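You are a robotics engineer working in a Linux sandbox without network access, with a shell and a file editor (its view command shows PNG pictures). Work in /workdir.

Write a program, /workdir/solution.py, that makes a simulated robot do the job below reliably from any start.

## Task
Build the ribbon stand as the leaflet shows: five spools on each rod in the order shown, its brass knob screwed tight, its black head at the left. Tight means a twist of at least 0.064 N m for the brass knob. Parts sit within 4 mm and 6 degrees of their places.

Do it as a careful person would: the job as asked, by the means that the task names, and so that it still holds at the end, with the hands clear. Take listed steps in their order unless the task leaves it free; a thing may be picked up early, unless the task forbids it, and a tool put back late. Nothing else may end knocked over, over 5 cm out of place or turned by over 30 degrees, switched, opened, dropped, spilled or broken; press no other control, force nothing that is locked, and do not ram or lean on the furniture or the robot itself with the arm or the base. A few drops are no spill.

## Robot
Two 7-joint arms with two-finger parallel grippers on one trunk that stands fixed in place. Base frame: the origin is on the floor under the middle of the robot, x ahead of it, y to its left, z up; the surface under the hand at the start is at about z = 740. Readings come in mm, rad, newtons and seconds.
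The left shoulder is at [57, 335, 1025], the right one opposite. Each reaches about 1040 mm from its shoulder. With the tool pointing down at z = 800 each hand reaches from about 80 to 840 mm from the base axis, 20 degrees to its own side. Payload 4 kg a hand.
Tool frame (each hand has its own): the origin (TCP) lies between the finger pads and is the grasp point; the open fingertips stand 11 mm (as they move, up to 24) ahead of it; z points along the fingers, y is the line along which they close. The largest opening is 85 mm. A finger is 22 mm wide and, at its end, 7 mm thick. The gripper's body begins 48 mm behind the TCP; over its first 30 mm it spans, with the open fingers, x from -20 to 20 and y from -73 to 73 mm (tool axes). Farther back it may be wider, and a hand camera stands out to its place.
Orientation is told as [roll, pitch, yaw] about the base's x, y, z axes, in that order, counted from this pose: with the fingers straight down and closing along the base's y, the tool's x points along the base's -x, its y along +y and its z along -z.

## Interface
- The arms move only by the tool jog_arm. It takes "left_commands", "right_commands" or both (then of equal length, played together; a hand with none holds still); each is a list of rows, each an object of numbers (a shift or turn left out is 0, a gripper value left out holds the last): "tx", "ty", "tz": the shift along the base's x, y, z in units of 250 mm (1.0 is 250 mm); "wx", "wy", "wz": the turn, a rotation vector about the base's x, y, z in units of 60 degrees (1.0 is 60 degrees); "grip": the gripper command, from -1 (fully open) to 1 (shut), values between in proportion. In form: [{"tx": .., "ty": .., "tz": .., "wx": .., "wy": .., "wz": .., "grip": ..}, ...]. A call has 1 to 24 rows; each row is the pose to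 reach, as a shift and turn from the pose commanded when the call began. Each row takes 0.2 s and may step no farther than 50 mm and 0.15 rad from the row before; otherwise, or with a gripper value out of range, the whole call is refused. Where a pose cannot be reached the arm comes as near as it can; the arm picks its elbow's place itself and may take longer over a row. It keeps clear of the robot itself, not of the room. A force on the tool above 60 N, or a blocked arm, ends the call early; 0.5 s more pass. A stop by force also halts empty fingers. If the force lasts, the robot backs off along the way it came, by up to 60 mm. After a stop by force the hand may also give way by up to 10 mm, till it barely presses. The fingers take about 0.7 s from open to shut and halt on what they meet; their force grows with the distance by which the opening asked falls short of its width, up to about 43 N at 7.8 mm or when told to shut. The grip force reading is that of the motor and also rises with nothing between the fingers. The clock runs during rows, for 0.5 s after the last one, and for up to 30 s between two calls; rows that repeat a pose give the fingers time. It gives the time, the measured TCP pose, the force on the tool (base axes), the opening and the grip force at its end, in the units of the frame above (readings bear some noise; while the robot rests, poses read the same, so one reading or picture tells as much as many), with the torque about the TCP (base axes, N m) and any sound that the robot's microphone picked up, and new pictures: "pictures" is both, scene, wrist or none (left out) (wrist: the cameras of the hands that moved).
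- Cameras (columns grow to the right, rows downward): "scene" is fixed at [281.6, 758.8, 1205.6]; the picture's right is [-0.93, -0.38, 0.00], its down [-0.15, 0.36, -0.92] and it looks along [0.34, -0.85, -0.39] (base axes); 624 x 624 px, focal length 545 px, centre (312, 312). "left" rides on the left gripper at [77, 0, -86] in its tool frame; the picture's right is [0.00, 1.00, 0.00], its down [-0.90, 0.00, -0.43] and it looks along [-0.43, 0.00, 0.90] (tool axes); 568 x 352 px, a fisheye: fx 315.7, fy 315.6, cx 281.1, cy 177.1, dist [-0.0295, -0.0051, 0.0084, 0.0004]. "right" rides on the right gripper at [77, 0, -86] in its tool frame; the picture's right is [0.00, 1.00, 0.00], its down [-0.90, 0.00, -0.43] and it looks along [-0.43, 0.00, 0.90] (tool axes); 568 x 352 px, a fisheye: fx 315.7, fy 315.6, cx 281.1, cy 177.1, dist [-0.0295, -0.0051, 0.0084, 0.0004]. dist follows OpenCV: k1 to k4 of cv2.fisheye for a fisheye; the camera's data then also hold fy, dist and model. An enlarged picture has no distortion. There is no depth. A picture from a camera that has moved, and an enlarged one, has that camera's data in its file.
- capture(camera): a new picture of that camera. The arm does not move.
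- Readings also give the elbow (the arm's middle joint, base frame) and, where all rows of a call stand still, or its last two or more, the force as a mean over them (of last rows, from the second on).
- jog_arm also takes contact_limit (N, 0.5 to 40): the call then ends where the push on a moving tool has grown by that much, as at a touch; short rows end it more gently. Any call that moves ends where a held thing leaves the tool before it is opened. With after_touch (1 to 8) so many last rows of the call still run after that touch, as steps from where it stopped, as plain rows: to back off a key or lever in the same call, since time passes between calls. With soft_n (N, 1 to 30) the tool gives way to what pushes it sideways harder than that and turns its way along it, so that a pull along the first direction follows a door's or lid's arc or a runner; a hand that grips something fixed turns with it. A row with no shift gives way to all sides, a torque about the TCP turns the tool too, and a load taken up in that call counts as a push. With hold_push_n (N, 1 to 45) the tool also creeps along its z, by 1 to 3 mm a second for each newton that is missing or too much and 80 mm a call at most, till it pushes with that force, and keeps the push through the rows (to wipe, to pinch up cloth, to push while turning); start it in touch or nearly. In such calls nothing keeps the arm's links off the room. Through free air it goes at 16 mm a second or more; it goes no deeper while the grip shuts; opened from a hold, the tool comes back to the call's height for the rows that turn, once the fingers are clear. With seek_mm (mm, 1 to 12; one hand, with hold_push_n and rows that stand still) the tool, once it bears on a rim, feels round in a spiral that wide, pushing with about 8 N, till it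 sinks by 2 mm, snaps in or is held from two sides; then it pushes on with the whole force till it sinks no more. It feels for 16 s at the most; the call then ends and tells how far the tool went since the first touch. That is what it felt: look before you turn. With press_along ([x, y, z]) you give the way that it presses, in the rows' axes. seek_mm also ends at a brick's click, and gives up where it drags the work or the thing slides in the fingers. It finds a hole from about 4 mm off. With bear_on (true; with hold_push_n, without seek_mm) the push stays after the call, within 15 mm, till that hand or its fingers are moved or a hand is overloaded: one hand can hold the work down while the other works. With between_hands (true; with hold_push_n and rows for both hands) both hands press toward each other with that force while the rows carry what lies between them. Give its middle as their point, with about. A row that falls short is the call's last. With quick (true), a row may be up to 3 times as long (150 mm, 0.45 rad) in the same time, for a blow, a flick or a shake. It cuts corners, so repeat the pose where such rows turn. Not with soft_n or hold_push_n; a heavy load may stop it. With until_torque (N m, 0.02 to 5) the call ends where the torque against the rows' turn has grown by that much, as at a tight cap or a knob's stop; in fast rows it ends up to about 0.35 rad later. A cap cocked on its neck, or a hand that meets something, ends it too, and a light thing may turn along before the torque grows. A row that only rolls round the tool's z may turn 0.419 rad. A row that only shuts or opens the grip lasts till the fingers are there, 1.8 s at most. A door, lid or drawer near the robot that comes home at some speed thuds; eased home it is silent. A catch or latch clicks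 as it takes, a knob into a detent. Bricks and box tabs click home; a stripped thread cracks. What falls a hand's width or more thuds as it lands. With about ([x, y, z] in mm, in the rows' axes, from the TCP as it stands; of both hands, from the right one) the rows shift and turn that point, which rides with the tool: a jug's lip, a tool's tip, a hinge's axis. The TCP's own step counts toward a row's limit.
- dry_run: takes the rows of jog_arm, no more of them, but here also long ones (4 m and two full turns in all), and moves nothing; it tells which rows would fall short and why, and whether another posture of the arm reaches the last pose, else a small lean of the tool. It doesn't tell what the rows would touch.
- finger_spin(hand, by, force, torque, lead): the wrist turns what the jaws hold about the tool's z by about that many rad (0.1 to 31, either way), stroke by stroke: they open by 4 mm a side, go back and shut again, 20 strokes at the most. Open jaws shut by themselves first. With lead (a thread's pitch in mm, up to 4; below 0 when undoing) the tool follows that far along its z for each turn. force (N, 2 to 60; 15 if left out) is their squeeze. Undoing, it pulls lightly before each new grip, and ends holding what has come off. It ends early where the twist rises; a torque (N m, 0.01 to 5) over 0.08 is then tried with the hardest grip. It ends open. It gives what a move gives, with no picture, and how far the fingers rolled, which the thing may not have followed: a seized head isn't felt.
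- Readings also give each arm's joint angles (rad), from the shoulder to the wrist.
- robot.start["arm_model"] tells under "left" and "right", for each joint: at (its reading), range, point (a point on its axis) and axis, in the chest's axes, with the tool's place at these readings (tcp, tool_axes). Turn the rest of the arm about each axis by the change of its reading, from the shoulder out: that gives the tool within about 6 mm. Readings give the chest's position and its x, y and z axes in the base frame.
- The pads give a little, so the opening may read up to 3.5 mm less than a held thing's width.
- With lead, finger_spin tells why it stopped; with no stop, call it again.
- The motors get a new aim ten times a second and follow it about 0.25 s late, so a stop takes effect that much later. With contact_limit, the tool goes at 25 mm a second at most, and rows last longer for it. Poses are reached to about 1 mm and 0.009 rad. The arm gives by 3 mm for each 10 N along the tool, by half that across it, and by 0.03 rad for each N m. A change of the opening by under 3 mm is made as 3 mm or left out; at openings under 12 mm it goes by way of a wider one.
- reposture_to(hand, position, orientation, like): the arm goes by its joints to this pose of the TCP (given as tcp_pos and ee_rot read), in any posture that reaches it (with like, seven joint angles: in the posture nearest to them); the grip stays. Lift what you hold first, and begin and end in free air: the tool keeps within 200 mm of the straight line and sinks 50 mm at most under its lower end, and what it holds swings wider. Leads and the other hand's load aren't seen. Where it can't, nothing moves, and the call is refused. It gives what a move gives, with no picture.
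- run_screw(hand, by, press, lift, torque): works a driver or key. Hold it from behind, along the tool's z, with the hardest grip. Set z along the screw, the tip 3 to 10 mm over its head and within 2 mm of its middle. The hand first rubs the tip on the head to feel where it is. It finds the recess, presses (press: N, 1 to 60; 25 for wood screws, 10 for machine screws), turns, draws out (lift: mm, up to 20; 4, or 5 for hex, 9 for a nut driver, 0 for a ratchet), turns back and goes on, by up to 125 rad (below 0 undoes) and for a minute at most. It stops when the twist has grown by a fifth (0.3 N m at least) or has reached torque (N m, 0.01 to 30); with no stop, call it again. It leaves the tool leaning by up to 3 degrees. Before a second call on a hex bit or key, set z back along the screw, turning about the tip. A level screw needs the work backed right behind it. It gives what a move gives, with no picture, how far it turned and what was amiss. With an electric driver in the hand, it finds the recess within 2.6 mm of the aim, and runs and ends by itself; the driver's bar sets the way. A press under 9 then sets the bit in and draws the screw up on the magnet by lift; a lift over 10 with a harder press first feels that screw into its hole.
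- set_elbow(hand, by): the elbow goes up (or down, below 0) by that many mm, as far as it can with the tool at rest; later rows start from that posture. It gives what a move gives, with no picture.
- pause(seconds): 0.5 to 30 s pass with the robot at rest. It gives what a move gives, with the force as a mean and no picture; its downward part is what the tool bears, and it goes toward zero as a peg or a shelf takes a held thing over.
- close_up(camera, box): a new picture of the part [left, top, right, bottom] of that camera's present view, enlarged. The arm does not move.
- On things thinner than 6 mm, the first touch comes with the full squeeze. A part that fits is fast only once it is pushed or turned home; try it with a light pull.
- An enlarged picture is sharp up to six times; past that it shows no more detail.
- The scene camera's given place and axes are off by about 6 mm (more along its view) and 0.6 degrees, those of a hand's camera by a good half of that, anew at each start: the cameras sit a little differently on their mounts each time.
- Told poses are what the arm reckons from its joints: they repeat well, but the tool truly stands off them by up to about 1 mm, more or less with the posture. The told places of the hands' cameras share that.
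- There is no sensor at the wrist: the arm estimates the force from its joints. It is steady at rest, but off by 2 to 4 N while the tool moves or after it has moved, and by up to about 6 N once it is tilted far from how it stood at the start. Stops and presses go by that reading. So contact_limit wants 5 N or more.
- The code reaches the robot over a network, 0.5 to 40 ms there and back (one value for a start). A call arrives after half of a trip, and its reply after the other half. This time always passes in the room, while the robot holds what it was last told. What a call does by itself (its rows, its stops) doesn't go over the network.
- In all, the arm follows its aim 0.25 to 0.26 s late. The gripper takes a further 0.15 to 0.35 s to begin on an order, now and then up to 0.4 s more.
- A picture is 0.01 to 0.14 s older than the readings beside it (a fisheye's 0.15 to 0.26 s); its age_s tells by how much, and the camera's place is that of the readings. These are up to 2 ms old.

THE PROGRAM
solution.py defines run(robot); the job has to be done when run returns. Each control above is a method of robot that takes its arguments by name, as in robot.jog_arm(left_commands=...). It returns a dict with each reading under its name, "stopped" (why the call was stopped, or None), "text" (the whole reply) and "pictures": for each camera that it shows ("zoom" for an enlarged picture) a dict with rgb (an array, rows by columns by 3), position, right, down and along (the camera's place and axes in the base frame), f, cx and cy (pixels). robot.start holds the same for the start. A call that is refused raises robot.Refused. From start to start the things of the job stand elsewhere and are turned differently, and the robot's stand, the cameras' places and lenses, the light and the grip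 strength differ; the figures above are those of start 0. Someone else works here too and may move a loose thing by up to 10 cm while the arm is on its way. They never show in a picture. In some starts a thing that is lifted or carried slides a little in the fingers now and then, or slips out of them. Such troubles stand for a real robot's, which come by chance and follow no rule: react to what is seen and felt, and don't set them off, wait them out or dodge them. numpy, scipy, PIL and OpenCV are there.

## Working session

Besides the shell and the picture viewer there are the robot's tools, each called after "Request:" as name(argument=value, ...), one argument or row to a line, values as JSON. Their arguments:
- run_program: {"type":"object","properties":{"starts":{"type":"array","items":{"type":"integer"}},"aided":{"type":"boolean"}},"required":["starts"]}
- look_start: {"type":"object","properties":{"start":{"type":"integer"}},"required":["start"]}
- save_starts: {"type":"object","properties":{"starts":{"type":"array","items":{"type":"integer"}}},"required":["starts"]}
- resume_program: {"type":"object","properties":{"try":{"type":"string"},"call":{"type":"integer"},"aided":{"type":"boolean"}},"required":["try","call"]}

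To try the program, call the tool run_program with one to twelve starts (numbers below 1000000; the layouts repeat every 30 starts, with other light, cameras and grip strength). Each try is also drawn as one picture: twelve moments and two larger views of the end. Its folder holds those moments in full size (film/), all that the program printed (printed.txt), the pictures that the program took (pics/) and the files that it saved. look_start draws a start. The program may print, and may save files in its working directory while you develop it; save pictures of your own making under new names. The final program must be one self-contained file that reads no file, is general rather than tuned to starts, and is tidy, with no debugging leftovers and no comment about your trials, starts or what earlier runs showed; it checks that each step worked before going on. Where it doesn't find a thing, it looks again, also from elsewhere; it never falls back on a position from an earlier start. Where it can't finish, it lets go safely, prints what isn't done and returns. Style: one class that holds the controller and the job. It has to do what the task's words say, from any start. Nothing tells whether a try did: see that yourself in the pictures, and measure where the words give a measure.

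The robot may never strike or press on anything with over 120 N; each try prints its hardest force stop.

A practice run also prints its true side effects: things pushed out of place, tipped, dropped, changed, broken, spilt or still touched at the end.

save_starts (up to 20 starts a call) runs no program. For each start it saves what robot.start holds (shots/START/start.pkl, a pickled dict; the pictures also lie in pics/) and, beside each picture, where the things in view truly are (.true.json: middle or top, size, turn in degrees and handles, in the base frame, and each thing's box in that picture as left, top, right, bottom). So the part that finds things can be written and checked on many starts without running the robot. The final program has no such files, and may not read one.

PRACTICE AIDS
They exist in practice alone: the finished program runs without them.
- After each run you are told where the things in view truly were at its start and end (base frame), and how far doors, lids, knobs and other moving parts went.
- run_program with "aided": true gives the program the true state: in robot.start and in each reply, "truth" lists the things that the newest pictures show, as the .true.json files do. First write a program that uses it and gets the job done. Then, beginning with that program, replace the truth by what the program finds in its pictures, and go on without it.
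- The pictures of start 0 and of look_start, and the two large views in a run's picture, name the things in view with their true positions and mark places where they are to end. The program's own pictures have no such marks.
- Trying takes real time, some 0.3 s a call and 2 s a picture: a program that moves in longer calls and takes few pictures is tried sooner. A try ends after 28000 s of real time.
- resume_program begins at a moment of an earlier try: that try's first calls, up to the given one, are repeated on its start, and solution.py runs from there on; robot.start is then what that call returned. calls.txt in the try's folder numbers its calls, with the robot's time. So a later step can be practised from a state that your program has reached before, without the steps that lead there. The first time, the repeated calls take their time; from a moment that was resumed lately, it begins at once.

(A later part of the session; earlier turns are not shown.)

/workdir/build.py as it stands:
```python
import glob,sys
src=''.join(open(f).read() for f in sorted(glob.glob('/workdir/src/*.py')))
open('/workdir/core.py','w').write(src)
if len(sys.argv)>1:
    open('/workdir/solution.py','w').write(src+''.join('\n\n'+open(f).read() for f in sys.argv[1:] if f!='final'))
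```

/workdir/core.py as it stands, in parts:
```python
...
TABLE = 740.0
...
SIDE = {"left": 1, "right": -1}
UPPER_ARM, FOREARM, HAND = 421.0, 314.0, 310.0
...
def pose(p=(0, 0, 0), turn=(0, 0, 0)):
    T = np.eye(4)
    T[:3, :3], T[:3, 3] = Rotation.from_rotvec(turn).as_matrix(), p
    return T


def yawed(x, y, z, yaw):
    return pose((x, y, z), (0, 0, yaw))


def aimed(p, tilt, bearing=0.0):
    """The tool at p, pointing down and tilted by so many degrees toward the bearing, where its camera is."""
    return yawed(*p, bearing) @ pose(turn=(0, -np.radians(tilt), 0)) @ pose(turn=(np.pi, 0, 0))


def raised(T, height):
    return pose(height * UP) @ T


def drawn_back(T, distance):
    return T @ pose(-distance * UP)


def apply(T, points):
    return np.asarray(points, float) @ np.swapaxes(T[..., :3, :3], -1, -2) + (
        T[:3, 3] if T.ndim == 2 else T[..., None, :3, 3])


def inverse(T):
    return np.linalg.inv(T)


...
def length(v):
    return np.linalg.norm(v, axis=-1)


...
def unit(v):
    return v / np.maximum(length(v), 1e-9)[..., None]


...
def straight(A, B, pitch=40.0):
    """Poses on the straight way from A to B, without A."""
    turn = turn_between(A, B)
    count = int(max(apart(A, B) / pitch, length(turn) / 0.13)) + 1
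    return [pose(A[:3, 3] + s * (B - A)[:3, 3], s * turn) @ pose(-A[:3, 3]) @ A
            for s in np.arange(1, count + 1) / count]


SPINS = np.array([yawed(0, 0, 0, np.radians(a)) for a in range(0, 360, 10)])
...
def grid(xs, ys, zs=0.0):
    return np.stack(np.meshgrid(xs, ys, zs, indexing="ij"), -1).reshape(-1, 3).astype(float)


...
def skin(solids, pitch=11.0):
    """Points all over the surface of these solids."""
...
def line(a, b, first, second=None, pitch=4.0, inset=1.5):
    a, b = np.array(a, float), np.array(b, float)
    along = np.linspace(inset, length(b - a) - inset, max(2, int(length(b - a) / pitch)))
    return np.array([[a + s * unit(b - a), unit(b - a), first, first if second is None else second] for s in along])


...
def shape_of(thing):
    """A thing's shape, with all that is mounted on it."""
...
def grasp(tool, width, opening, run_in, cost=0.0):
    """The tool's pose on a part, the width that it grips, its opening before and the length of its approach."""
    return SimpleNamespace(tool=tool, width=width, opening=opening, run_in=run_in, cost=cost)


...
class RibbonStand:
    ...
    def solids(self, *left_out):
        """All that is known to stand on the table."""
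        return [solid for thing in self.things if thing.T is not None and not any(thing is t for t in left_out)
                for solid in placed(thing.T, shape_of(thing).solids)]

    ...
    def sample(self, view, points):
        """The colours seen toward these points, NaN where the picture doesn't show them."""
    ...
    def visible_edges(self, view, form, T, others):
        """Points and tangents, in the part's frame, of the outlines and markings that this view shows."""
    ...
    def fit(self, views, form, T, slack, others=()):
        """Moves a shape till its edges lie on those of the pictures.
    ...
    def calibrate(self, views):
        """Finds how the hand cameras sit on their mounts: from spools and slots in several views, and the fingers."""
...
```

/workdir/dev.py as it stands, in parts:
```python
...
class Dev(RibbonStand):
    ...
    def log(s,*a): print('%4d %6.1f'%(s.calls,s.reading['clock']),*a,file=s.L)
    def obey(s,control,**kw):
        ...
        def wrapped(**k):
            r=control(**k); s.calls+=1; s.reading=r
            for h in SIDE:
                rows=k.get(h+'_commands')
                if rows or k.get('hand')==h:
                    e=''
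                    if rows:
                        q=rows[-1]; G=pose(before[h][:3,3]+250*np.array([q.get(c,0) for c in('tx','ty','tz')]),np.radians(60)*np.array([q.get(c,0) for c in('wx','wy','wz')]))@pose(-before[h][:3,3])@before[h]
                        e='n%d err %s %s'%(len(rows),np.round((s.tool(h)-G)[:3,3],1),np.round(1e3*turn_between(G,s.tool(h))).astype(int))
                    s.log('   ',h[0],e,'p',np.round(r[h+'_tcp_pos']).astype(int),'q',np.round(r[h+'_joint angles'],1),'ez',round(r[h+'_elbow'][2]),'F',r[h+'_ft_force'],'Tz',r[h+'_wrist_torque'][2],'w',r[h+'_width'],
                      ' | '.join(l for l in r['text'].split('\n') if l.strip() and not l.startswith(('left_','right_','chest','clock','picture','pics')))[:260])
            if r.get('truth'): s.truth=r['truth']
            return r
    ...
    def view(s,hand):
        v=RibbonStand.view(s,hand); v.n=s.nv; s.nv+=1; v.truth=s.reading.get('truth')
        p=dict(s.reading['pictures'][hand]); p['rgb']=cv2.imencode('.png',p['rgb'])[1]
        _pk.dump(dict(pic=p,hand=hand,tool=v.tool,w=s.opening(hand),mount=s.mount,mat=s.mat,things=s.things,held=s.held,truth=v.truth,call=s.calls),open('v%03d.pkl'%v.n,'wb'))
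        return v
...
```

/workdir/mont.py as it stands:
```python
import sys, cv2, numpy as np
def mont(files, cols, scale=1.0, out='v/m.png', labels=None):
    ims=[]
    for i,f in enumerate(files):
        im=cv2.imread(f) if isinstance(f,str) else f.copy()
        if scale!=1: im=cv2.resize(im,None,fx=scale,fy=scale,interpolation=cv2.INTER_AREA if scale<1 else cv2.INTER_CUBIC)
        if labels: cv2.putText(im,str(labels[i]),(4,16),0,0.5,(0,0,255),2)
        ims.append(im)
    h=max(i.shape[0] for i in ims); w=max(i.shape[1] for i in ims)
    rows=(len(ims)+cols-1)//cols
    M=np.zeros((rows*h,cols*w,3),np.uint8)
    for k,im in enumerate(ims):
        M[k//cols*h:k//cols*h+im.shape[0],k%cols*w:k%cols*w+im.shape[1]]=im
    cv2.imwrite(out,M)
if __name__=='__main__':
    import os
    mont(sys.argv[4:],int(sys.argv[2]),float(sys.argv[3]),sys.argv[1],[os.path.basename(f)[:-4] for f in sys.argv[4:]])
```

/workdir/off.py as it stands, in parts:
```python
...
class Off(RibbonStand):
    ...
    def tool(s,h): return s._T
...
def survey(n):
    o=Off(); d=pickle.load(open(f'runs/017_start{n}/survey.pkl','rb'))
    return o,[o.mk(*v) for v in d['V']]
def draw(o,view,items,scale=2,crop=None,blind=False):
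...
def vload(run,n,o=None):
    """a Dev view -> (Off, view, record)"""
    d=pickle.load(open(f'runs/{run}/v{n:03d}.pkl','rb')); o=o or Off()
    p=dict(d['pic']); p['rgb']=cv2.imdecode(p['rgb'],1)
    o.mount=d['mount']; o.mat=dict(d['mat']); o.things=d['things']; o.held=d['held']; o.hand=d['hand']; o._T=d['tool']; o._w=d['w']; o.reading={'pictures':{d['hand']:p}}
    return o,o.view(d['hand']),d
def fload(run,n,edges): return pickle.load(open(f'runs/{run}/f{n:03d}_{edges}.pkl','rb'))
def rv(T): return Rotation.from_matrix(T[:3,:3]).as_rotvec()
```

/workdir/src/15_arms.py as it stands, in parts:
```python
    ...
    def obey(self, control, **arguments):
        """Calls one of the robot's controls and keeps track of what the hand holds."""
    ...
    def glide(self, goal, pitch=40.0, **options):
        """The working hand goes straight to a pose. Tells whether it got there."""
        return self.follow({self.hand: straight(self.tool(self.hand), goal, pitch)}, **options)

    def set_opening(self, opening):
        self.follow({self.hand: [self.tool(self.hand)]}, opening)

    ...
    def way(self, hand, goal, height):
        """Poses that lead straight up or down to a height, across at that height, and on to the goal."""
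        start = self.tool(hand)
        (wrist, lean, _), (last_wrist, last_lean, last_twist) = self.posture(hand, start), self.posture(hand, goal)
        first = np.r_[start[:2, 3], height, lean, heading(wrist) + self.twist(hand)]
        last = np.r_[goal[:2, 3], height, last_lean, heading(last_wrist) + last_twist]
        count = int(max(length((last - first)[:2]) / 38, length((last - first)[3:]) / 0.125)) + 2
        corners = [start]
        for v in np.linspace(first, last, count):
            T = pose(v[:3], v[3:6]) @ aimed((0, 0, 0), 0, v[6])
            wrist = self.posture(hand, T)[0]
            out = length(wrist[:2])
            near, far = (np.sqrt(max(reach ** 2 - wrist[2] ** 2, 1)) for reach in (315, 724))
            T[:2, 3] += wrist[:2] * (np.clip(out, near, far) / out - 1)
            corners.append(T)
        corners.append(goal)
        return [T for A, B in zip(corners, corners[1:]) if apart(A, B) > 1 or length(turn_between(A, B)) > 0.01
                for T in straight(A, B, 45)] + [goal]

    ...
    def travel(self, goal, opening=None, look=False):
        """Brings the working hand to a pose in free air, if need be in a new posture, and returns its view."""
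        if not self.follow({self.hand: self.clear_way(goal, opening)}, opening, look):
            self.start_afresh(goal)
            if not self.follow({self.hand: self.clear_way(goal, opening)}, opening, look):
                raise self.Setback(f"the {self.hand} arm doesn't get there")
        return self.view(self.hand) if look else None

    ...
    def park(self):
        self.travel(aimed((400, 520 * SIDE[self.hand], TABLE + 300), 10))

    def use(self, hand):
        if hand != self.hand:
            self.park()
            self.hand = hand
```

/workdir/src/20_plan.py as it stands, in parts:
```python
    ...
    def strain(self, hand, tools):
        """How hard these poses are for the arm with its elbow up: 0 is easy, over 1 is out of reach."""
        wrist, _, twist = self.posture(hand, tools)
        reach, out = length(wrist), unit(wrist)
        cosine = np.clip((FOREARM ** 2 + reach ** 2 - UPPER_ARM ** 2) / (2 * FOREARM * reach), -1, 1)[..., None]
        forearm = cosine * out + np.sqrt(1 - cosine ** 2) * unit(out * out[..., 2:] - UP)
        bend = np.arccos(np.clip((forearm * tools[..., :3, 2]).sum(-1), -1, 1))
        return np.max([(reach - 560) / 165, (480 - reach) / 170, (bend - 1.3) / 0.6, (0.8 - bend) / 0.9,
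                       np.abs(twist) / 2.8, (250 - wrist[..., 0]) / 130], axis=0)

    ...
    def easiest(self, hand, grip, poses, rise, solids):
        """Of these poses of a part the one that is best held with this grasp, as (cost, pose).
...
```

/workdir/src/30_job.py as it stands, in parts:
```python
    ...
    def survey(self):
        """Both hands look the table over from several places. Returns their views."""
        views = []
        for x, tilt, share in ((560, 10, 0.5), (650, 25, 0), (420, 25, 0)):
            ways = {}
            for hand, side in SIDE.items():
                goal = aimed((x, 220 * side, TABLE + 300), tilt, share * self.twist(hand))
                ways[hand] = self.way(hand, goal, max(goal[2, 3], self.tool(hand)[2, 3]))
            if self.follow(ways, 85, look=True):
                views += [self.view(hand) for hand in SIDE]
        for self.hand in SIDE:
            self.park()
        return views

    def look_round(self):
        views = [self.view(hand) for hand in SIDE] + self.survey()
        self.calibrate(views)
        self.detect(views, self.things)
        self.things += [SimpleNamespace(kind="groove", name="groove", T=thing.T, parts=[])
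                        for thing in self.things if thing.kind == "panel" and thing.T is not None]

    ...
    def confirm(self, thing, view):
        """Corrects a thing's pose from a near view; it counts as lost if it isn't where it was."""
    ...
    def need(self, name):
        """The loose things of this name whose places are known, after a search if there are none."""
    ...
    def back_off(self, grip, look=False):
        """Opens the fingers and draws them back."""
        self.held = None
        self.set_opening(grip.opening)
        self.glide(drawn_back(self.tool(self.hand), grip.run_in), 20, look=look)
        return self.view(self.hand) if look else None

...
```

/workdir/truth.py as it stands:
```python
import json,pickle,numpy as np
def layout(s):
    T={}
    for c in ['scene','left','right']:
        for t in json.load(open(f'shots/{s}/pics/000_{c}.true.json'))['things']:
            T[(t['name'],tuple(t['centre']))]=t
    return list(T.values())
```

View /workdir/v/a.png

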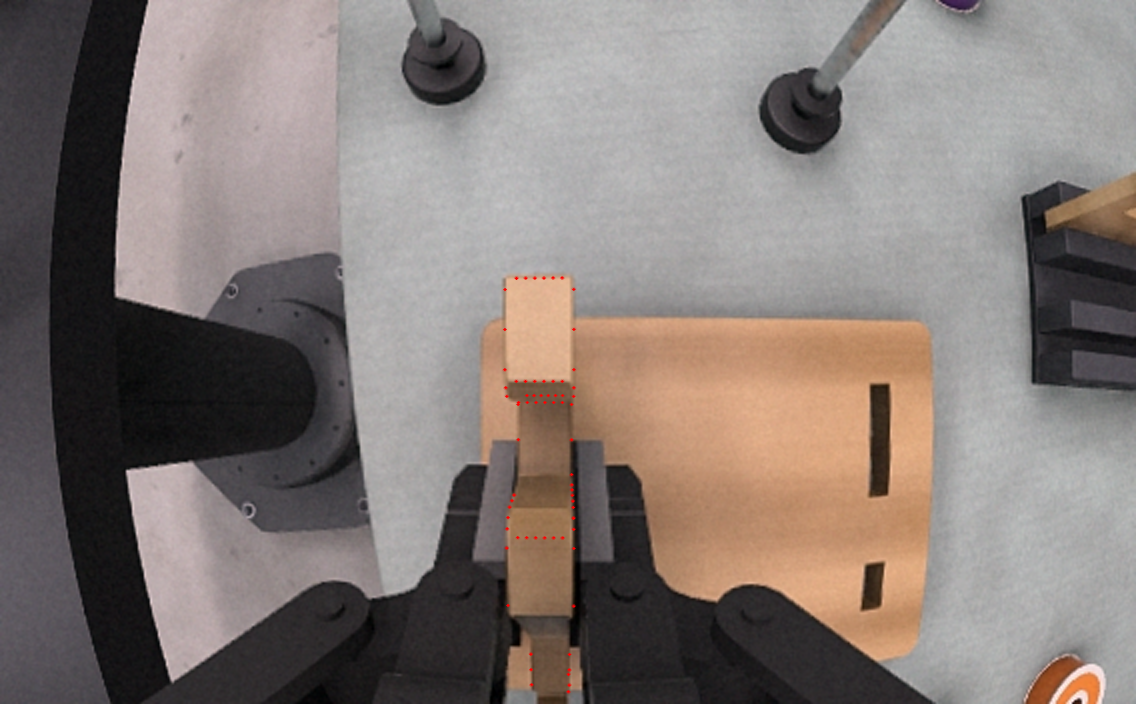

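```bash
cd /workdir && cat > t.py <<'E'
from off import *
import glob,os
cases=[('018_start10',9)]+[(r,n) for r in('018_start12','018_start7','018_start0') for n in(9,12)]
ims=[]
for r,n in cases:
    o,v,d=vload(r,n); F=fload(r,n,312); form=F['form']; res=[]; t0=time.time()
    piv=d['held'].T
    for x,z,a in grid([-7,0,7],[-7,0,7],[-.12,0,.12]):
        T,sh=o.fit([v],form,v.tool@pose((x,0,z),(0,a,0)),(5,.5,5,0,.08,0))
        if sh: D=inverse(v.tool)@T; P=T@piv; res.append((round(sh,2),*np.round(D[:3,3],1),round(1e3*rv(D)[1]),len(o.visible_edges(v,form,T,())),P,T))
    res.sort(key=lambda e:-e[0]); print(r,n,round(time.time()-t0,1),'tilt',round(np.degrees(np.arccos(-d['held'].grip.tool[2,2]))))
    tr=min([t for t in d['truth'] if 'panel' in t['name']],key=lambda t:length(t['centre']-v.tool[:3,3]))
    for e in res[:5]: print('   ',[float(x) for x in e[:6]],apply(e[6],(0,0,53.5))-tr['centre'],round(np.degrees(np.arccos(e[6][2,2])),1),tr['tilt'])
    ims.append(draw(o,v,[(form,res[0][7])],scale=2)[:,440:680])
cv2.imwrite('v/a.png',np.hstack(ims))
E
python3 t.py
```

```text
018_start10 9 0.3 tilt 30
    [0.86, -5.1, -0.0, 4.6, 106.0, 72.0] [ 0.34 -0.82 -0.94] 6.0 6
    [0.86, -4.8, -0.0, 4.2, 108.0, 71.0] [ 0.36 -0.69 -0.46] 6.1 6
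    [0.86, -4.7, -0.0, 4.0, 110.0, 71.0] [ 0.37 -0.64 -0.29] 6.2 6
    [0.82, -6.2, -0.0, -0.2, 5.0, 65.0] [-0.6  -7.98  4.03] 0.2 6
    [0.79, -5.9, 0.1, -0.9, 7.0, 66.0] [-0.44 -7.9   4.72] 0.3 6
018_start12 9 0.4 tilt 20
    [0.8, -1.0, -0.0, 2.9, -7.0, 81.0] [-0.8   0.97 -3.28] 0.2 0
    [0.79, -0.9, -0.0, 2.7, -6.0, 81.0] [-0.77  0.88 -3.14] 0.1 0
    [0.78, -0.7, -0.1, 2.3, -4.0, 81.0] [-0.69  0.74 -2.69] 0.0 0
    [0.75, 2.7, -0.1, 0.7, 60.0, 102.0] [ 1.36 -3.87 -0.99] 3.7 0
    [0.74, 0.7, -0.1, 0.3, 7.0, 81.0] [-0.26 -0.2  -0.54] 0.6 0
018_start12 12 0.5 tilt 10
    [0.94, 1.0, 0.3, -0.5, -2.0, 95.0] [ 0.18 -0.23 -0.16] 0.1 0
    [0.94, 1.3, 0.3, -0.8, -1.0, 95.0] [ 0.3  -0.51  0.18] 0.2 0
    [0.93, 1.2, 0.3, -0.7, -2.0, 95.0] [ 0.24 -0.37  0.01] 0.1 0
    [0.89, -1.5, 0.3, -0.4, -60.0, 86.0] [-1.62  4.03  0.19] 3.2 0
    [0.89, -2.5, 0.3, 0.5, -62.0, 86.0] [-2.03  4.88 -0.78] 3.4 0
018_start7 9 0.4 tilt 40
    [0.99, 0.0, 0.5, 1.2, 0.0, 91.0] [ 0.24 -1.21 -0.41] 0.2 0
    [0.99, 0.1, 0.5, 1.1, 0.0, 91.0] [ 0.24 -1.21 -0.33] 0.2 0
    [0.99, 0.1, 0.5, 1.0, -1.0, 91.0] [ 0.17 -1.19 -0.2 ] 0.2 0
    [0.98, 0.0, 0.5, 0.9, -5.0, 91.0] [-0.11 -1.19 -0.1 ] 0.4 0
    [0.98, -0.0, 0.5, 1.5, 5.0, 91.0] [ 0.65 -1.19 -0.77] 0.2 0
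018_start7 12 0.4 tilt 20
    [0.95, -0.8, -0.2, 0.5, -18.0, 73.0] [-2.09  0.89  0.61] 1.0 1
    [0.94, -2.3, -0.3, -2.2, -104.0, 67.0] [-7.6   1.31  4.2 ] 5.9 1
    [0.93, -0.6, -0.2, 1.3, -4.0, 76.0] [-1.15  0.82 -0.28] 0.3 1
    [0.91, -2.3, -0.3, -2.1, -102.0, 67.0] [-7.53  1.3   4.04] 5.9 1
    [0.91, -2.3, -0.3, -2.3, -103.0, 67.0] [-7.57  1.31  4.22] 5.9 1
018_start0 9 0.4 tilt 50
    [1.0, 0.1, -0.6, -0.4, -6.0, 104.0] [-1.39  0.03  0.69] 0.4 0
    [0.99, 0.0, -0.6, -0.3, -7.0, 105.0] [-1.38  0.04  0.58] 0.5 0
    [0.99, 0.1, -0.6, -0.3, -8.0, 105.0] [-1.4   0.06  0.64] 0.5 0
    [0.99, -0.0, -0.6, -0.4, -6.0, 105.0] [-1.45  0.03  0.59] 0.4 0
    [0.99, 0.1, -0.6, -0.5, -7.0, 105.0] [-1.51  0.03  0.75] 0.5 0
018_start0 12 0.3 tilt 50
    [0.99, 0.2, -0.4, -0.5, -10.0, 102.0] [-1.07 -0.01  0.14] 0.8 0
    [0.97, 0.1, -0.4, -0.3, -9.0, 104.0] [-0.98 -0.01 -0.08] 0.7 0
    [0.97, 0.2, -0.4, -0.4, -10.0, 104.0] [-1.07 -0.01  0.08] 0.8 0
    [0.97, 0.0, -0.4, -0.1, -7.0, 104.0] [-0.83  0.02 -0.3 ] 0.6 0
    [0.96, 0.2, -0.4, -0.4, -9.0, 104.0] [-1.02 -0.01  0.06] 0.7 0
```

View /workdir/v/a.png

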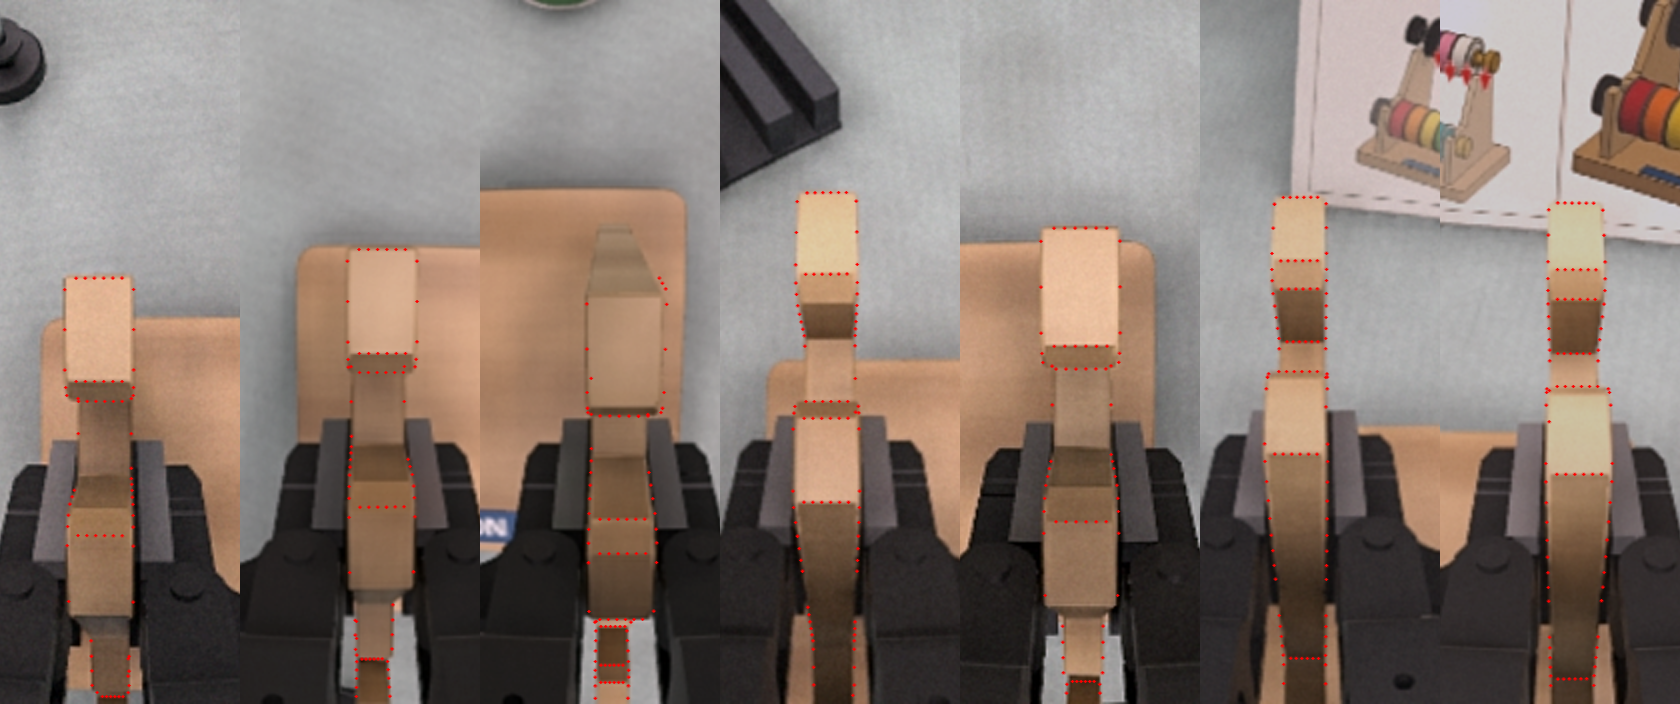

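```bash
cd /workdir && cat > t.py <<'E'
from off import *
ims=[]
for n in [0,1,2,3,5,10,13,14]:
    o,V=survey(n); o.calibrate(V)
    xs=np.arange(1150,300,-2.5); ys=np.arange(600,-650,-2.5)
    P=grid(xs,ys,TABLE); C=np.array([o.sample(v,P) for v in V[4:6]])
    C=np.where((P[:,1]>0)[:,None]&np.isfinite(C[0]),C[0],C[1])
    im=np.nan_to_num(C.reshape(len(xs),len(ys),3))*170; im=np.clip(im,0,255).astype(np.uint8)[...,::-1].copy()
    for x in range(400,1101,100): r=int((1150-x)/2.5); cv2.line(im,(0,r),(12,r),(0,0,255)); cv2.putText(im,str(x),(14,r+4),0,.35,(0,0,255))
    r=int((1150-900)/2.5); cv2.line(im,(0,r),(500,r),(0,0,255)); cv2.putText(im,str(n),(470,20),0,.6,(0,0,255))
    ims.append(im)
cv2.imwrite('v/a.png',np.vstack([np.hstack(ims[:3]),np.hstack(ims[3:6]),np.hstack(ims[6:]+[ims[0]*0])]))
E
python3 t.py; python3 -c "
from truth import *
print({t['name'] for s in range(20) for t in layout(s)})"
```

```text
{'purple ribbon spool', 'pink ribbon spool', 'green ribbon spool', 'red ribbon spool', 'side panel', 'brass knob', 'yellow ribbon spool', 'spool rod', 'black ribbon spool', 'stand base', 'white ribbon spool', 'orange ribbon spool', 'blue ribbon spool', 'teal ribbon spool'}
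```

View /workdir/v/a.png

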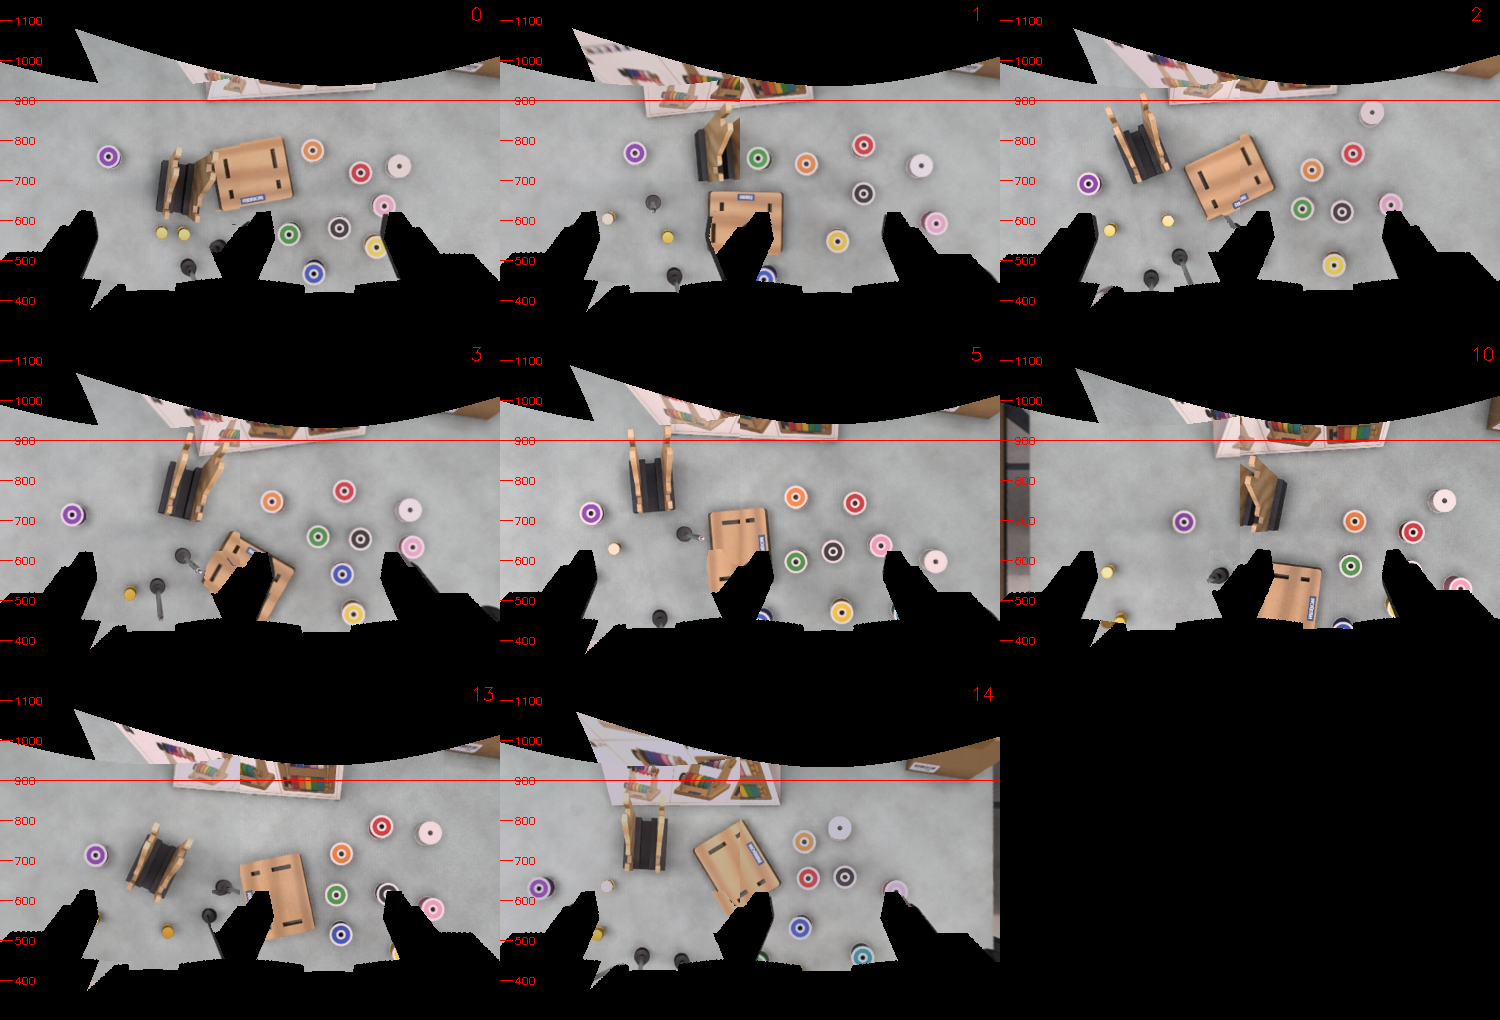

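```bash
cd /workdir && python3 - <<'E'
import re
p='src/20_plan.py'; s=open(p).read()
s=s.replace('''        return np.max([(reach - 560) / 165, (480 - reach) / 170, (bend - 1.3) / 0.6, (0.8 - bend) / 0.9,
                       np.abs(twist) / 2.8, (250 - wrist[..., 0]) / 130], axis=0)''','''        elbow_out = length((wrist - FOREARM * forearm)[..., :2]) * np.sign(((wrist - FOREARM * forearm) * wrist)[..., :2].sum(-1))
        return np.max([(reach - 560) / 165, (480 - reach) / 170, (240 - elbow_out) / 150, (bend - 1.3) / 0.6,
                       (0.8 - bend) / 0.9, np.abs(twist) / 2.8, (250 - wrist[..., 0]) / 130], axis=0)''')
s=s.replace('''        elbow_out = length((wrist - FOREARM * forearm)[..., :2]) * np.sign(((wrist - FOREARM * forearm) * wrist)[..., :2].sum(-1))
''','''        elbow_out = ((wrist - FOREARM * forearm)[..., :2] * unit(wrist[..., :2])).sum(-1)
''')
open(p,'w').write(s)
p='src/15_arms.py'; s=open(p).read()
s=s.replace('''            near, far = (np.sqrt(max(reach ** 2 - wrist[2] ** 2, 1)) for reach in (315, 724))
''','''            near = max(300, 100 + np.sqrt(max(FOREARM ** 2 - (408 - wrist[2]) ** 2, 0)))
            far = np.sqrt(max(724 ** 2 - wrist[2] ** 2, 1))
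''')
s=s.replace("aimed((400, 520 * SIDE[self.hand], TABLE + 300), 10)","aimed((480, 520 * SIDE[self.hand], TABLE + 270), 10)")
open(p,'w').write(s)
p='src/30_job.py'; s=open(p).read()
s=s.replace("(420, 25, 0)","(500, 10, 0)")
open(p,'w').write(s)
p='dev.py'; s=open(p).read()
s=s.replace("if l.strip() and not l.startswith(","if l.strip() and 'joints allow' not in l and not l.startswith(")
open(p,'w').write(s)
E
cat > e11.py <<'E'
def run(robot):
    s=Dev(robot)
    try:
        s.look_round()
        for h in SIDE:
            s.obey(robot.set_elbow,hand=h,by=-60); s.obey(robot.set_elbow,hand=h,by=200)
        s.hand='left'
        rod=max(s.need('rod'),key=lambda r:r.T[1,3])
        def tr():
            t=min([t for t in s.truth if 'rod' in t['name']],key=lambda t:length(t['centre'][:2]-rod.T[:2,3])); return t
        G=grasp(aimed((-24.7-5-6,0,50+9.2),45),2,2,40)
        cost,P=s.easiest('left',G,rod.T@SPINS,1,s.solids(rod)); rod.T=P
        for h in (80,60,48,40,33):
            T=rod.T@aimed((-24.7-5-6,0,h+9.2),45)
            s.travel(drawn_back(T,30),0); s.glide(T,look=True); a=tr()
            s.glide(rod.T@aimed((-24.7-5+7,0,h+9.2),45),2,look=True); b=tr()
            s.glide(T,2,look=True); c=tr()
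            print(h,a['centre'],a['tilt'],'pushed',b['centre'],b['tilt'],'after',c['centre'],c['tilt'])
            s.confirm(rod,s.view('left')); s.glide(drawn_back(T,30))
        base=s.need('base')[0]
        grips=[grasp(aimed((x,25,12),t,b),23,30,40) for x in(-85.3,85.3) for b in(np.pi/2,-np.pi/2) for t in(0,15,30)]
        for dx,dy,a in [(-70,0,.8),(-70,0,-.8),(0,0,.8),(0,0,-.8),(70,0,0),(0,-70,0)]:
            goal=pose((dx,dy,0))@base.T@yawed(0,0,0,a)
            room=s.room(straight(raised(base.T,3),raised(goal,3),10),skin(shape_of(base).solids),s.solids(base))
            plan=room>5 and s.plan(base,grips,base.T[None],goal[None],1)
            if plan: break
        print(dx,dy,a,room,bool(plan))
        s.use(plan.hand); g=plan.grip
        s.confirm(base,s.travel(drawn_back(base.T@g.tool,40),30,look=True))
        s.glide(drawn_back(base.T@g.tool,20)); print(s.glide(base.T@g.tool,10,contact_limit=8)); s.set_opening(0)
        s.glide(goal@g.tool,10); base.T=goal; s.confirm(base,s.back_off(g,look=True)); s.park()
    except Exception as e:
        s.log(_tb.format_exc()); print('EXC',repr(e))
E
python3 build.py dev.py e11.py
```

```text
(no output)
```

Request:
run_program(
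  starts=[7,14],
  aided=true,
)

```text
start 7: the program ran to its end; ended at 98 s after 43 calls; force stops 0; side effects: none; picture: runs/019_start7/film.png
truly, at the start (base frame, mm): stand base middle [487.0, 22.0, 749.0], turned -93.0 degrees; side panel middle [702.0, 174.0, 815.0], turned -63.0 degrees; side panel middle [730.0, 121.0, 815.0], turned -63.0 degrees; spool rod middle [500.0, 209.0, 816.0], turned 153.0 degrees; red ribbon spool middle [730.0, -230.0, 751.0], turned 111.0 degrees; orange ribbon spool middle [710.0, -120.0, 751.0], turned 127.0 degrees; yellow ribbon spool middle [494.0, -285.0, 751.0], turned -98.0 degrees; green ribbon spool middle [571.0, -149.0, 751.0], turned 148.0 degrees; teal ribbon spool middle [403.0, -270.0, 751.0], turned 64.0 degrees; spool rod middle [433.0, 291.0, 816.0], turned 112.0 degrees; black ribbon spool middle [598.0, -303.0, 751.0], turned -67.0 degrees; blue ribbon spool middle [468.0, -136.0, 751.0], turned -16.0 degrees; purple ribbon spool middle [725.0, 325.0, 751.0], turned -148.0 degrees; pink ribbon spool middle [498.0, -370.0, 751.0], turned -146.0 degrees; white ribbon spool middle [749.0, -327.0, 751.0], turned 168.0 degrees; brass knob middle [411.0, 441.0, 754.0], turned -58.0 degrees
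truly, at the end (base frame, mm): stand base middle [422.0, 24.0, 749.0], turned -48.0 degrees; side panel middle [702.0, 174.0, 815.0], turned -63.0 degrees; side panel middle [730.0, 121.0, 815.0], turned -63.0 degrees; spool rod middle [500.0, 209.0, 816.0], turned 153.0 degrees; red ribbon spool middle [730.0, -230.0, 751.0], turned 111.0 degrees; orange ribbon spool middle [710.0, -120.0, 751.0], turned 127.0 degrees; yellow ribbon spool middle [494.0, -285.0, 751.0], turned -98.0 degrees; green ribbon spool middle [571.0, -149.0, 751.0], turned 148.0 degrees; teal ribbon spool middle [403.0, -270.0, 751.0], turned 64.0 degrees; spool rod middle [444.0, 310.0, 816.0], turned 113.0 degrees; black ribbon spool middle [598.0, -303.0, 751.0], turned -67.0 degrees; blue ribbon spool middle [468.0, -136.0, 751.0], turned -16.0 degrees; purple ribbon spool middle [725.0, 325.0, 751.0], turned -148.0 degrees; pink ribbon spool middle [498.0, -370.0, 751.0], turned -146.0 degrees; white ribbon spool middle [749.0, -327.0, 751.0], turned 168.0 degrees; brass knob middle [411.0, 441.0, 754.0], turned -58.0 degrees
80 [433.0, 291.0, 816.0] 0 pushed [436.0, 296.0, 817.0] 4 after [434.0, 291.0, 816.0] 0
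60 [434.0, 291.0, 816.0] 0 pushed [437.0, 298.0, 817.0] 6 after [434.0, 291.0, 816.0] 0
48 [434.0, 291.0, 816.0] 0 pushed [437.0, 297.0, 816.0] 0 after [437.0, 297.0, 816.0] 0
40 [437.0, 297.0, 816.0] 0 pushed [440.0, 302.0, 816.0] 0 after [440.0, 302.0, 816.0] 0
33 [440.0, 302.0, 816.0] 0 pushed [444.0, 310.0, 816.0] 0 after [444.0, 310.0, 816.0] 0
-70 0 0.8 18.0 True
False

start 14: the program ran to its end; ended at 94 s after 42 calls; force stops 0; side effects: none; picture: runs/019_start14/film.png
truly, at the start (base frame, mm): stand base middle [684.0, 9.0, 749.0], turned 31.0 degrees; side panel middle [740.0, 266.0, 815.0], turned -93.0 degrees; side panel middle [736.0, 206.0, 815.0], turned -93.0 degrees; spool rod middle [451.0, 148.0, 816.0], turned -41.0 degrees; red ribbon spool middle [656.0, -171.0, 751.0], turned -80.0 degrees; orange ribbon spool middle [743.0, -162.0, 751.0], turned 145.0 degrees; yellow ribbon spool middle [415.0, -133.0, 751.0], turned -139.0 degrees; green ribbon spool middle [450.0, -46.0, 751.0], turned 165.0 degrees; teal ribbon spool middle [469.0, -300.0, 751.0], turned -148.0 degrees; spool rod middle [465.0, 246.0, 816.0], turned 46.0 degrees; black ribbon spool middle [659.0, -258.0, 751.0], turned -97.0 degrees; blue ribbon spool middle [539.0, -152.0, 751.0], turned -90.0 degrees; purple ribbon spool middle [634.0, 489.0, 751.0], turned 177.0 degrees; pink ribbon spool middle [624.0, -379.0, 751.0], turned -96.0 degrees; white ribbon spool middle [775.0, -246.0, 751.0], turned 100.0 degrees; brass knob middle [525.0, 350.0, 754.0], turned 71.0 degrees
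truly, at the end (base frame, mm): stand base middle [618.0, 6.0, 749.0], turned 76.0 degrees; side panel middle [740.0, 266.0, 815.0], turned -93.0 degrees; side panel middle [736.0, 206.0, 815.0], turned -93.0 degrees; spool rod middle [451.0, 148.0, 816.0], turned -41.0 degrees; red ribbon spool middle [656.0, -171.0, 751.0], turned -80.0 degrees; orange ribbon spool middle [743.0, -162.0, 751.0], turned 145.0 degrees; yellow ribbon spool middle [415.0, -133.0, 751.0], turned -139.0 degrees; green ribbon spool middle [450.0, -46.0, 751.0], turned 165.0 degrees; teal ribbon spool middle [469.0, -300.0, 751.0], turned -148.0 degrees; spool rod middle [469.0, 223.0, 816.0], turned 46.0 degrees; black ribbon spool middle [659.0, -258.0, 751.0], turned -97.0 degrees; blue ribbon spool middle [539.0, -152.0, 751.0], turned -90.0 degrees; purple ribbon spool middle [634.0, 489.0, 751.0], turned 177.0 degrees; pink ribbon spool middle [624.0, -379.0, 751.0], turned -96.0 degrees; white ribbon spool middle [775.0, -246.0, 751.0], turned 100.0 degrees; brass knob middle [525.0, 350.0, 754.0], turned 71.0 degrees
80 [465.0, 246.0, 816.0] 0 pushed [467.0, 239.0, 817.0] 5 after [465.0, 246.0, 816.0] 0
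60 [465.0, 246.0, 816.0] 0 pushed [466.0, 237.0, 817.0] 6 after [465.0, 245.0, 816.0] 0
48 [465.0, 245.0, 816.0] 0 pushed [467.0, 238.0, 816.0] 0 after [467.0, 238.0, 816.0] 0
40 [467.0, 238.0, 816.0] 0 pushed [468.0, 231.0, 816.0] 0 after [468.0, 231.0, 816.0] 0
33 [468.0, 231.0, 816.0] 0 pushed [469.0, 223.0, 816.0] 0 after [469.0, 223.0, 816.0] 0
-70 0 0.8 18.0 True
False
```

```bash
cd /workdir && for s in 7 14; do grep -v -e TRUTH -e fit -e mount -e detect runs/019_start$s/log.txt | sed 's/err \[[^]]*\] \[[^]]*\]//' | cut -c1-230 | sed -n '1,12p;44,60p'; grep -e TRUTH runs/019_start$s/log.txt | tail -2; done
```

```text
   1    4.6     l n20  p [ 560  220 1040] q [ 0.5  0.5  0.3  1.2  0.   1.5 -1.8] ez 1387 F [1.1, 0.1, -0.4] Tz 0.08 w 85.2 
   1    4.6     r n20  p [ 560 -220 1040] q [ 0.3  0.4  0.3  1.4 -0.3  1.3  1.2] ez 1406 F [1.3, 0.8, 0.3] Tz -0.09 w 85.2 
   2    8.3     l n16  p [ 650  220 1040] q [ 0.2  0.4 -0.1  1.4  0.2  0.9 -0.3] ez 1410 F [-0.8, 0.1, 2.2] Tz 0.07 w 85.2 
   2    8.3     r n16  p [ 650 -220 1040] q [ 0.6  0.5  0.6  1.5 -0.3  0.9  0. ] ez 1401 F [-0.1, -0.5, 0.3] Tz -0.25 w 85.2 
   3   10.2     l n7  p [ 500  220 1040] q [ 0.2  0.2 -0.1  1.6  0.1  1.1 -0.3] ez 1433 F [1.2, 1.0, 0.5] Tz -0.05 w 85.2 
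   3   10.2     r n7  p [ 500 -220 1040] q [ 0.8  0.3  0.6  1.6 -0.1  1.1 -0.1] ez 1431 F [0.9, -0.8, 0.0] Tz -0.07 w 85.2 
   4   12.8     l n10  p [ 480  520 1010] q [-0.4  0.3  0.1  1.7 -0.1  1.1  0.5] ez 1428 F [0.0, 0.7, 1.6] Tz 0.06 w 85.2 
   5   15.3     r n10  p [ 480 -520 1010] q [ 0.1  0.3  0.8  1.7 -0.4  1.1  0.8] ez 1421 F [-0.3, -0.6, 1.1] Tz -0.01 w 85.2 
   6   28.0     l  p [ 480  520 1010] q [ 0.4  0.6  1.4  1.7 -0.8  1.3  1.1] ez 1369 F [-0.4, 0.5, 0.8] Tz 0.08 w 85.2 
   7   30.2     l  p [ 480  520 1010] q [ 0.   0.3  0.7  1.7 -0.3  1.1  0.7] ez 1422 F [1.0, 0.4, 1.6] Tz 0.01 w 85.2 left hand out of reach, approached as far as the arm can: row 1
   8   32.3     r  p [ 480 -520 1010] q [ 0.4  0.6  1.5  1.7 -0.8  1.4  1.2] ez 1361 F [1.0, -1.4, 0.6] Tz -0.13 w 85.2 
   9   35.0     r  p [ 480 -520 1010] q [-0.1  0.3  0.5  1.7 -0.3  1.1  0.7] ez 1426 F [1.5, -0.1, 0.7] Tz -0.11 w 85.2 right hand out of reach, approached as far as the arm can: row 1
  40   90.2 > back_off .
  41   92.2     r n1  p [495 -25 776] q [ 0.6  0.8 -0.   1.5  0.1  0.8  0.1] ez 1308 F [0.5, -0.9, -0.3] Tz -0.05 w 29.5 
  42   93.7     r n5  p [492 -25 810] q [ 0.6  0.8 -0.1  1.5  0.1  0.9  0.1] ez 1326 F [0.7, -0.2, -1.3] Tz -0.19 w 29.5 
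  43   98.3     r n20  p [ 480 -520 1009] q [-0.3  0.3  0.3  1.7 -0.2  1.1  0.6] ez 1428 F [2.0, 0.6, -0.3] Tz -0.1 w 29.5 
  36   84.9   TRUTH base est-true [-4.2  0.3 -0.7] yaw -93.4 -93.0 tilt 0.0 0
  42   93.7   TRUTH base est-true [-2.3 -2.6 -0.4] yaw -47.8 -48.0 tilt 0.0 0
   1    4.6     l n20  p [ 560  220 1040] q [ 0.4  0.5  0.2  1.2  0.1  1.5 -1.8] ez 1388 F [-1.4, 0.1, -1.6] Tz 0.07 w 85.1 
   1    4.6     r n20  p [ 560 -220 1040] q [-0.   0.5 -0.2  1.3 -0.1  1.3  1.2] ez 1402 F [-0.6, 0.0, 0.1] Tz -0.1 w 85.1 
   2    8.3     l n16  p [ 650  220 1040] q [ 0.1  0.4 -0.2  1.4  0.2  0.9 -0.4] ez 1408 F [-0.8, -0.4, -0.4] Tz 0.09 w 85.1 
   2    8.3     r n16  p [ 650 -220 1040] q [ 0.3  0.4  0.1  1.4  0.   0.9 -0.2] ez 1409 F [0.6, 0.6, 0.1] Tz -0.1 w 85.1 
   3   10.3     l n7  p [ 500  220 1040] q [ 0.1  0.2 -0.2  1.6  0.1  1.1 -0.4] ez 1433 F [-1.6, 0.1, -1.2] Tz 0.07 w 85.1 
   3   10.3     r n7  p [ 500 -220 1040] q [ 0.4  0.2  0.1  1.6  0.   1.1 -0.3] ez 1434 F [0.2, -0.8, 0.4] Tz -0.05 w 85.1 
   4   12.8     l n10  p [ 480  521 1010] q [-0.5  0.3 -0.1  1.6 -0.1  1.1  0.5] ez 1428 F [-1.0, -1.2, -0.6] Tz 0.13 w 85.1 
   5   15.3     r n10  p [ 479 -520 1010] q [-0.3  0.3  0.3  1.7 -0.2  1.1  0.6] ez 1428 F [-0.5, -0.3, 0.9] Tz -0.04 w 85.1 
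   6   27.4     l  p [ 480  520 1010] q [-1.3  0.6 -1.3  1.6  0.6  1.2 -0.1] ez 1369 F [-1.4, -0.7, -1.2] Tz 0.08 w 85.1 
   7   29.7     l  p [ 480  520 1010] q [-0.8  0.3 -0.5  1.6  0.1  1.1  0.3] ez 1423 F [-1.8, -2.0, -1.0] Tz -0.06 w 85.1 left hand out of reach, approached as far as the arm can: row 1
   8   32.5     r  p [ 479 -520 1009] q [ 0.4  0.6  1.5  1.7 -0.8  1.3  1.2] ez 1368 F [1.0, -1.2, 0.4] Tz 0.06 w 85.1 
   9   34.8     r  p [ 480 -520 1010] q [ 0.   0.3  0.7  1.7 -0.3  1.1  0.7] ez 1423 F [0.3, 0.0, 0.6] Tz -0.01 w 85.1 right hand out of reach, approached as far as the arm can: row 1
  40   87.1     l n1  p [572 -69 776] q [ 0.8  0.9  0.1  1.4  0.   0.6 -0.5] ez 1278 F [-1.1, -0.9, 0.9] Tz -0.03 w 29.7 
  41   88.4     l n4  p [559 -66 808] q [ 0.8  0.9  0.2  1.4  0.   0.7 -0.5] ez 1301 F [-0.7, -0.5, 0.1] Tz 0.03 w 29.7 
  42   93.5     l n22  p [ 480  521 1010] q [-0.2  0.3  0.4  1.7 -0.2  1.1  0.7] ez 1427 F [-1.1, -1.2, -0.1] Tz 0.04 w 29.7 
  35   80.3   TRUTH base est-true [ 0.1  0.4 -1.2] yaw 31.2 31.0 tilt 0.0 0
  41   88.4   TRUTH base est-true [ 0.3  0.8 -0.7] yaw 76.0 76.0 tilt 0.0 0
```

```bash
cd /workdir && grep -e 'fit' runs/019_start7/log.txt | tail -2; cat > t.py <<'E'
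from off import *
import glob
fs=sorted(glob.glob('runs/019_start7/f*_454.pkl')); ims=[]
for f in fs:
    n=int(f.split('/f')[1][:3]); o,v,d=vload('019_start7',n); F=fload('019_start7',n,454)
    ims.append(draw(o,v,[(F['form'],F['T'],F['others'])],scale=1.5))
cv2.imwrite('v/a.png',np.hstack(ims))
E
python3 t.py
```

```text
  36   84.9   fit v13 edges 454 share 0.83 d [ 0.3 -3.  -0.7] [0 0 0]
  42   93.7   fit v14 edges 454 share 0.83 d [ 3.4  2.2 -0.4] [ 0  0 -5]
```

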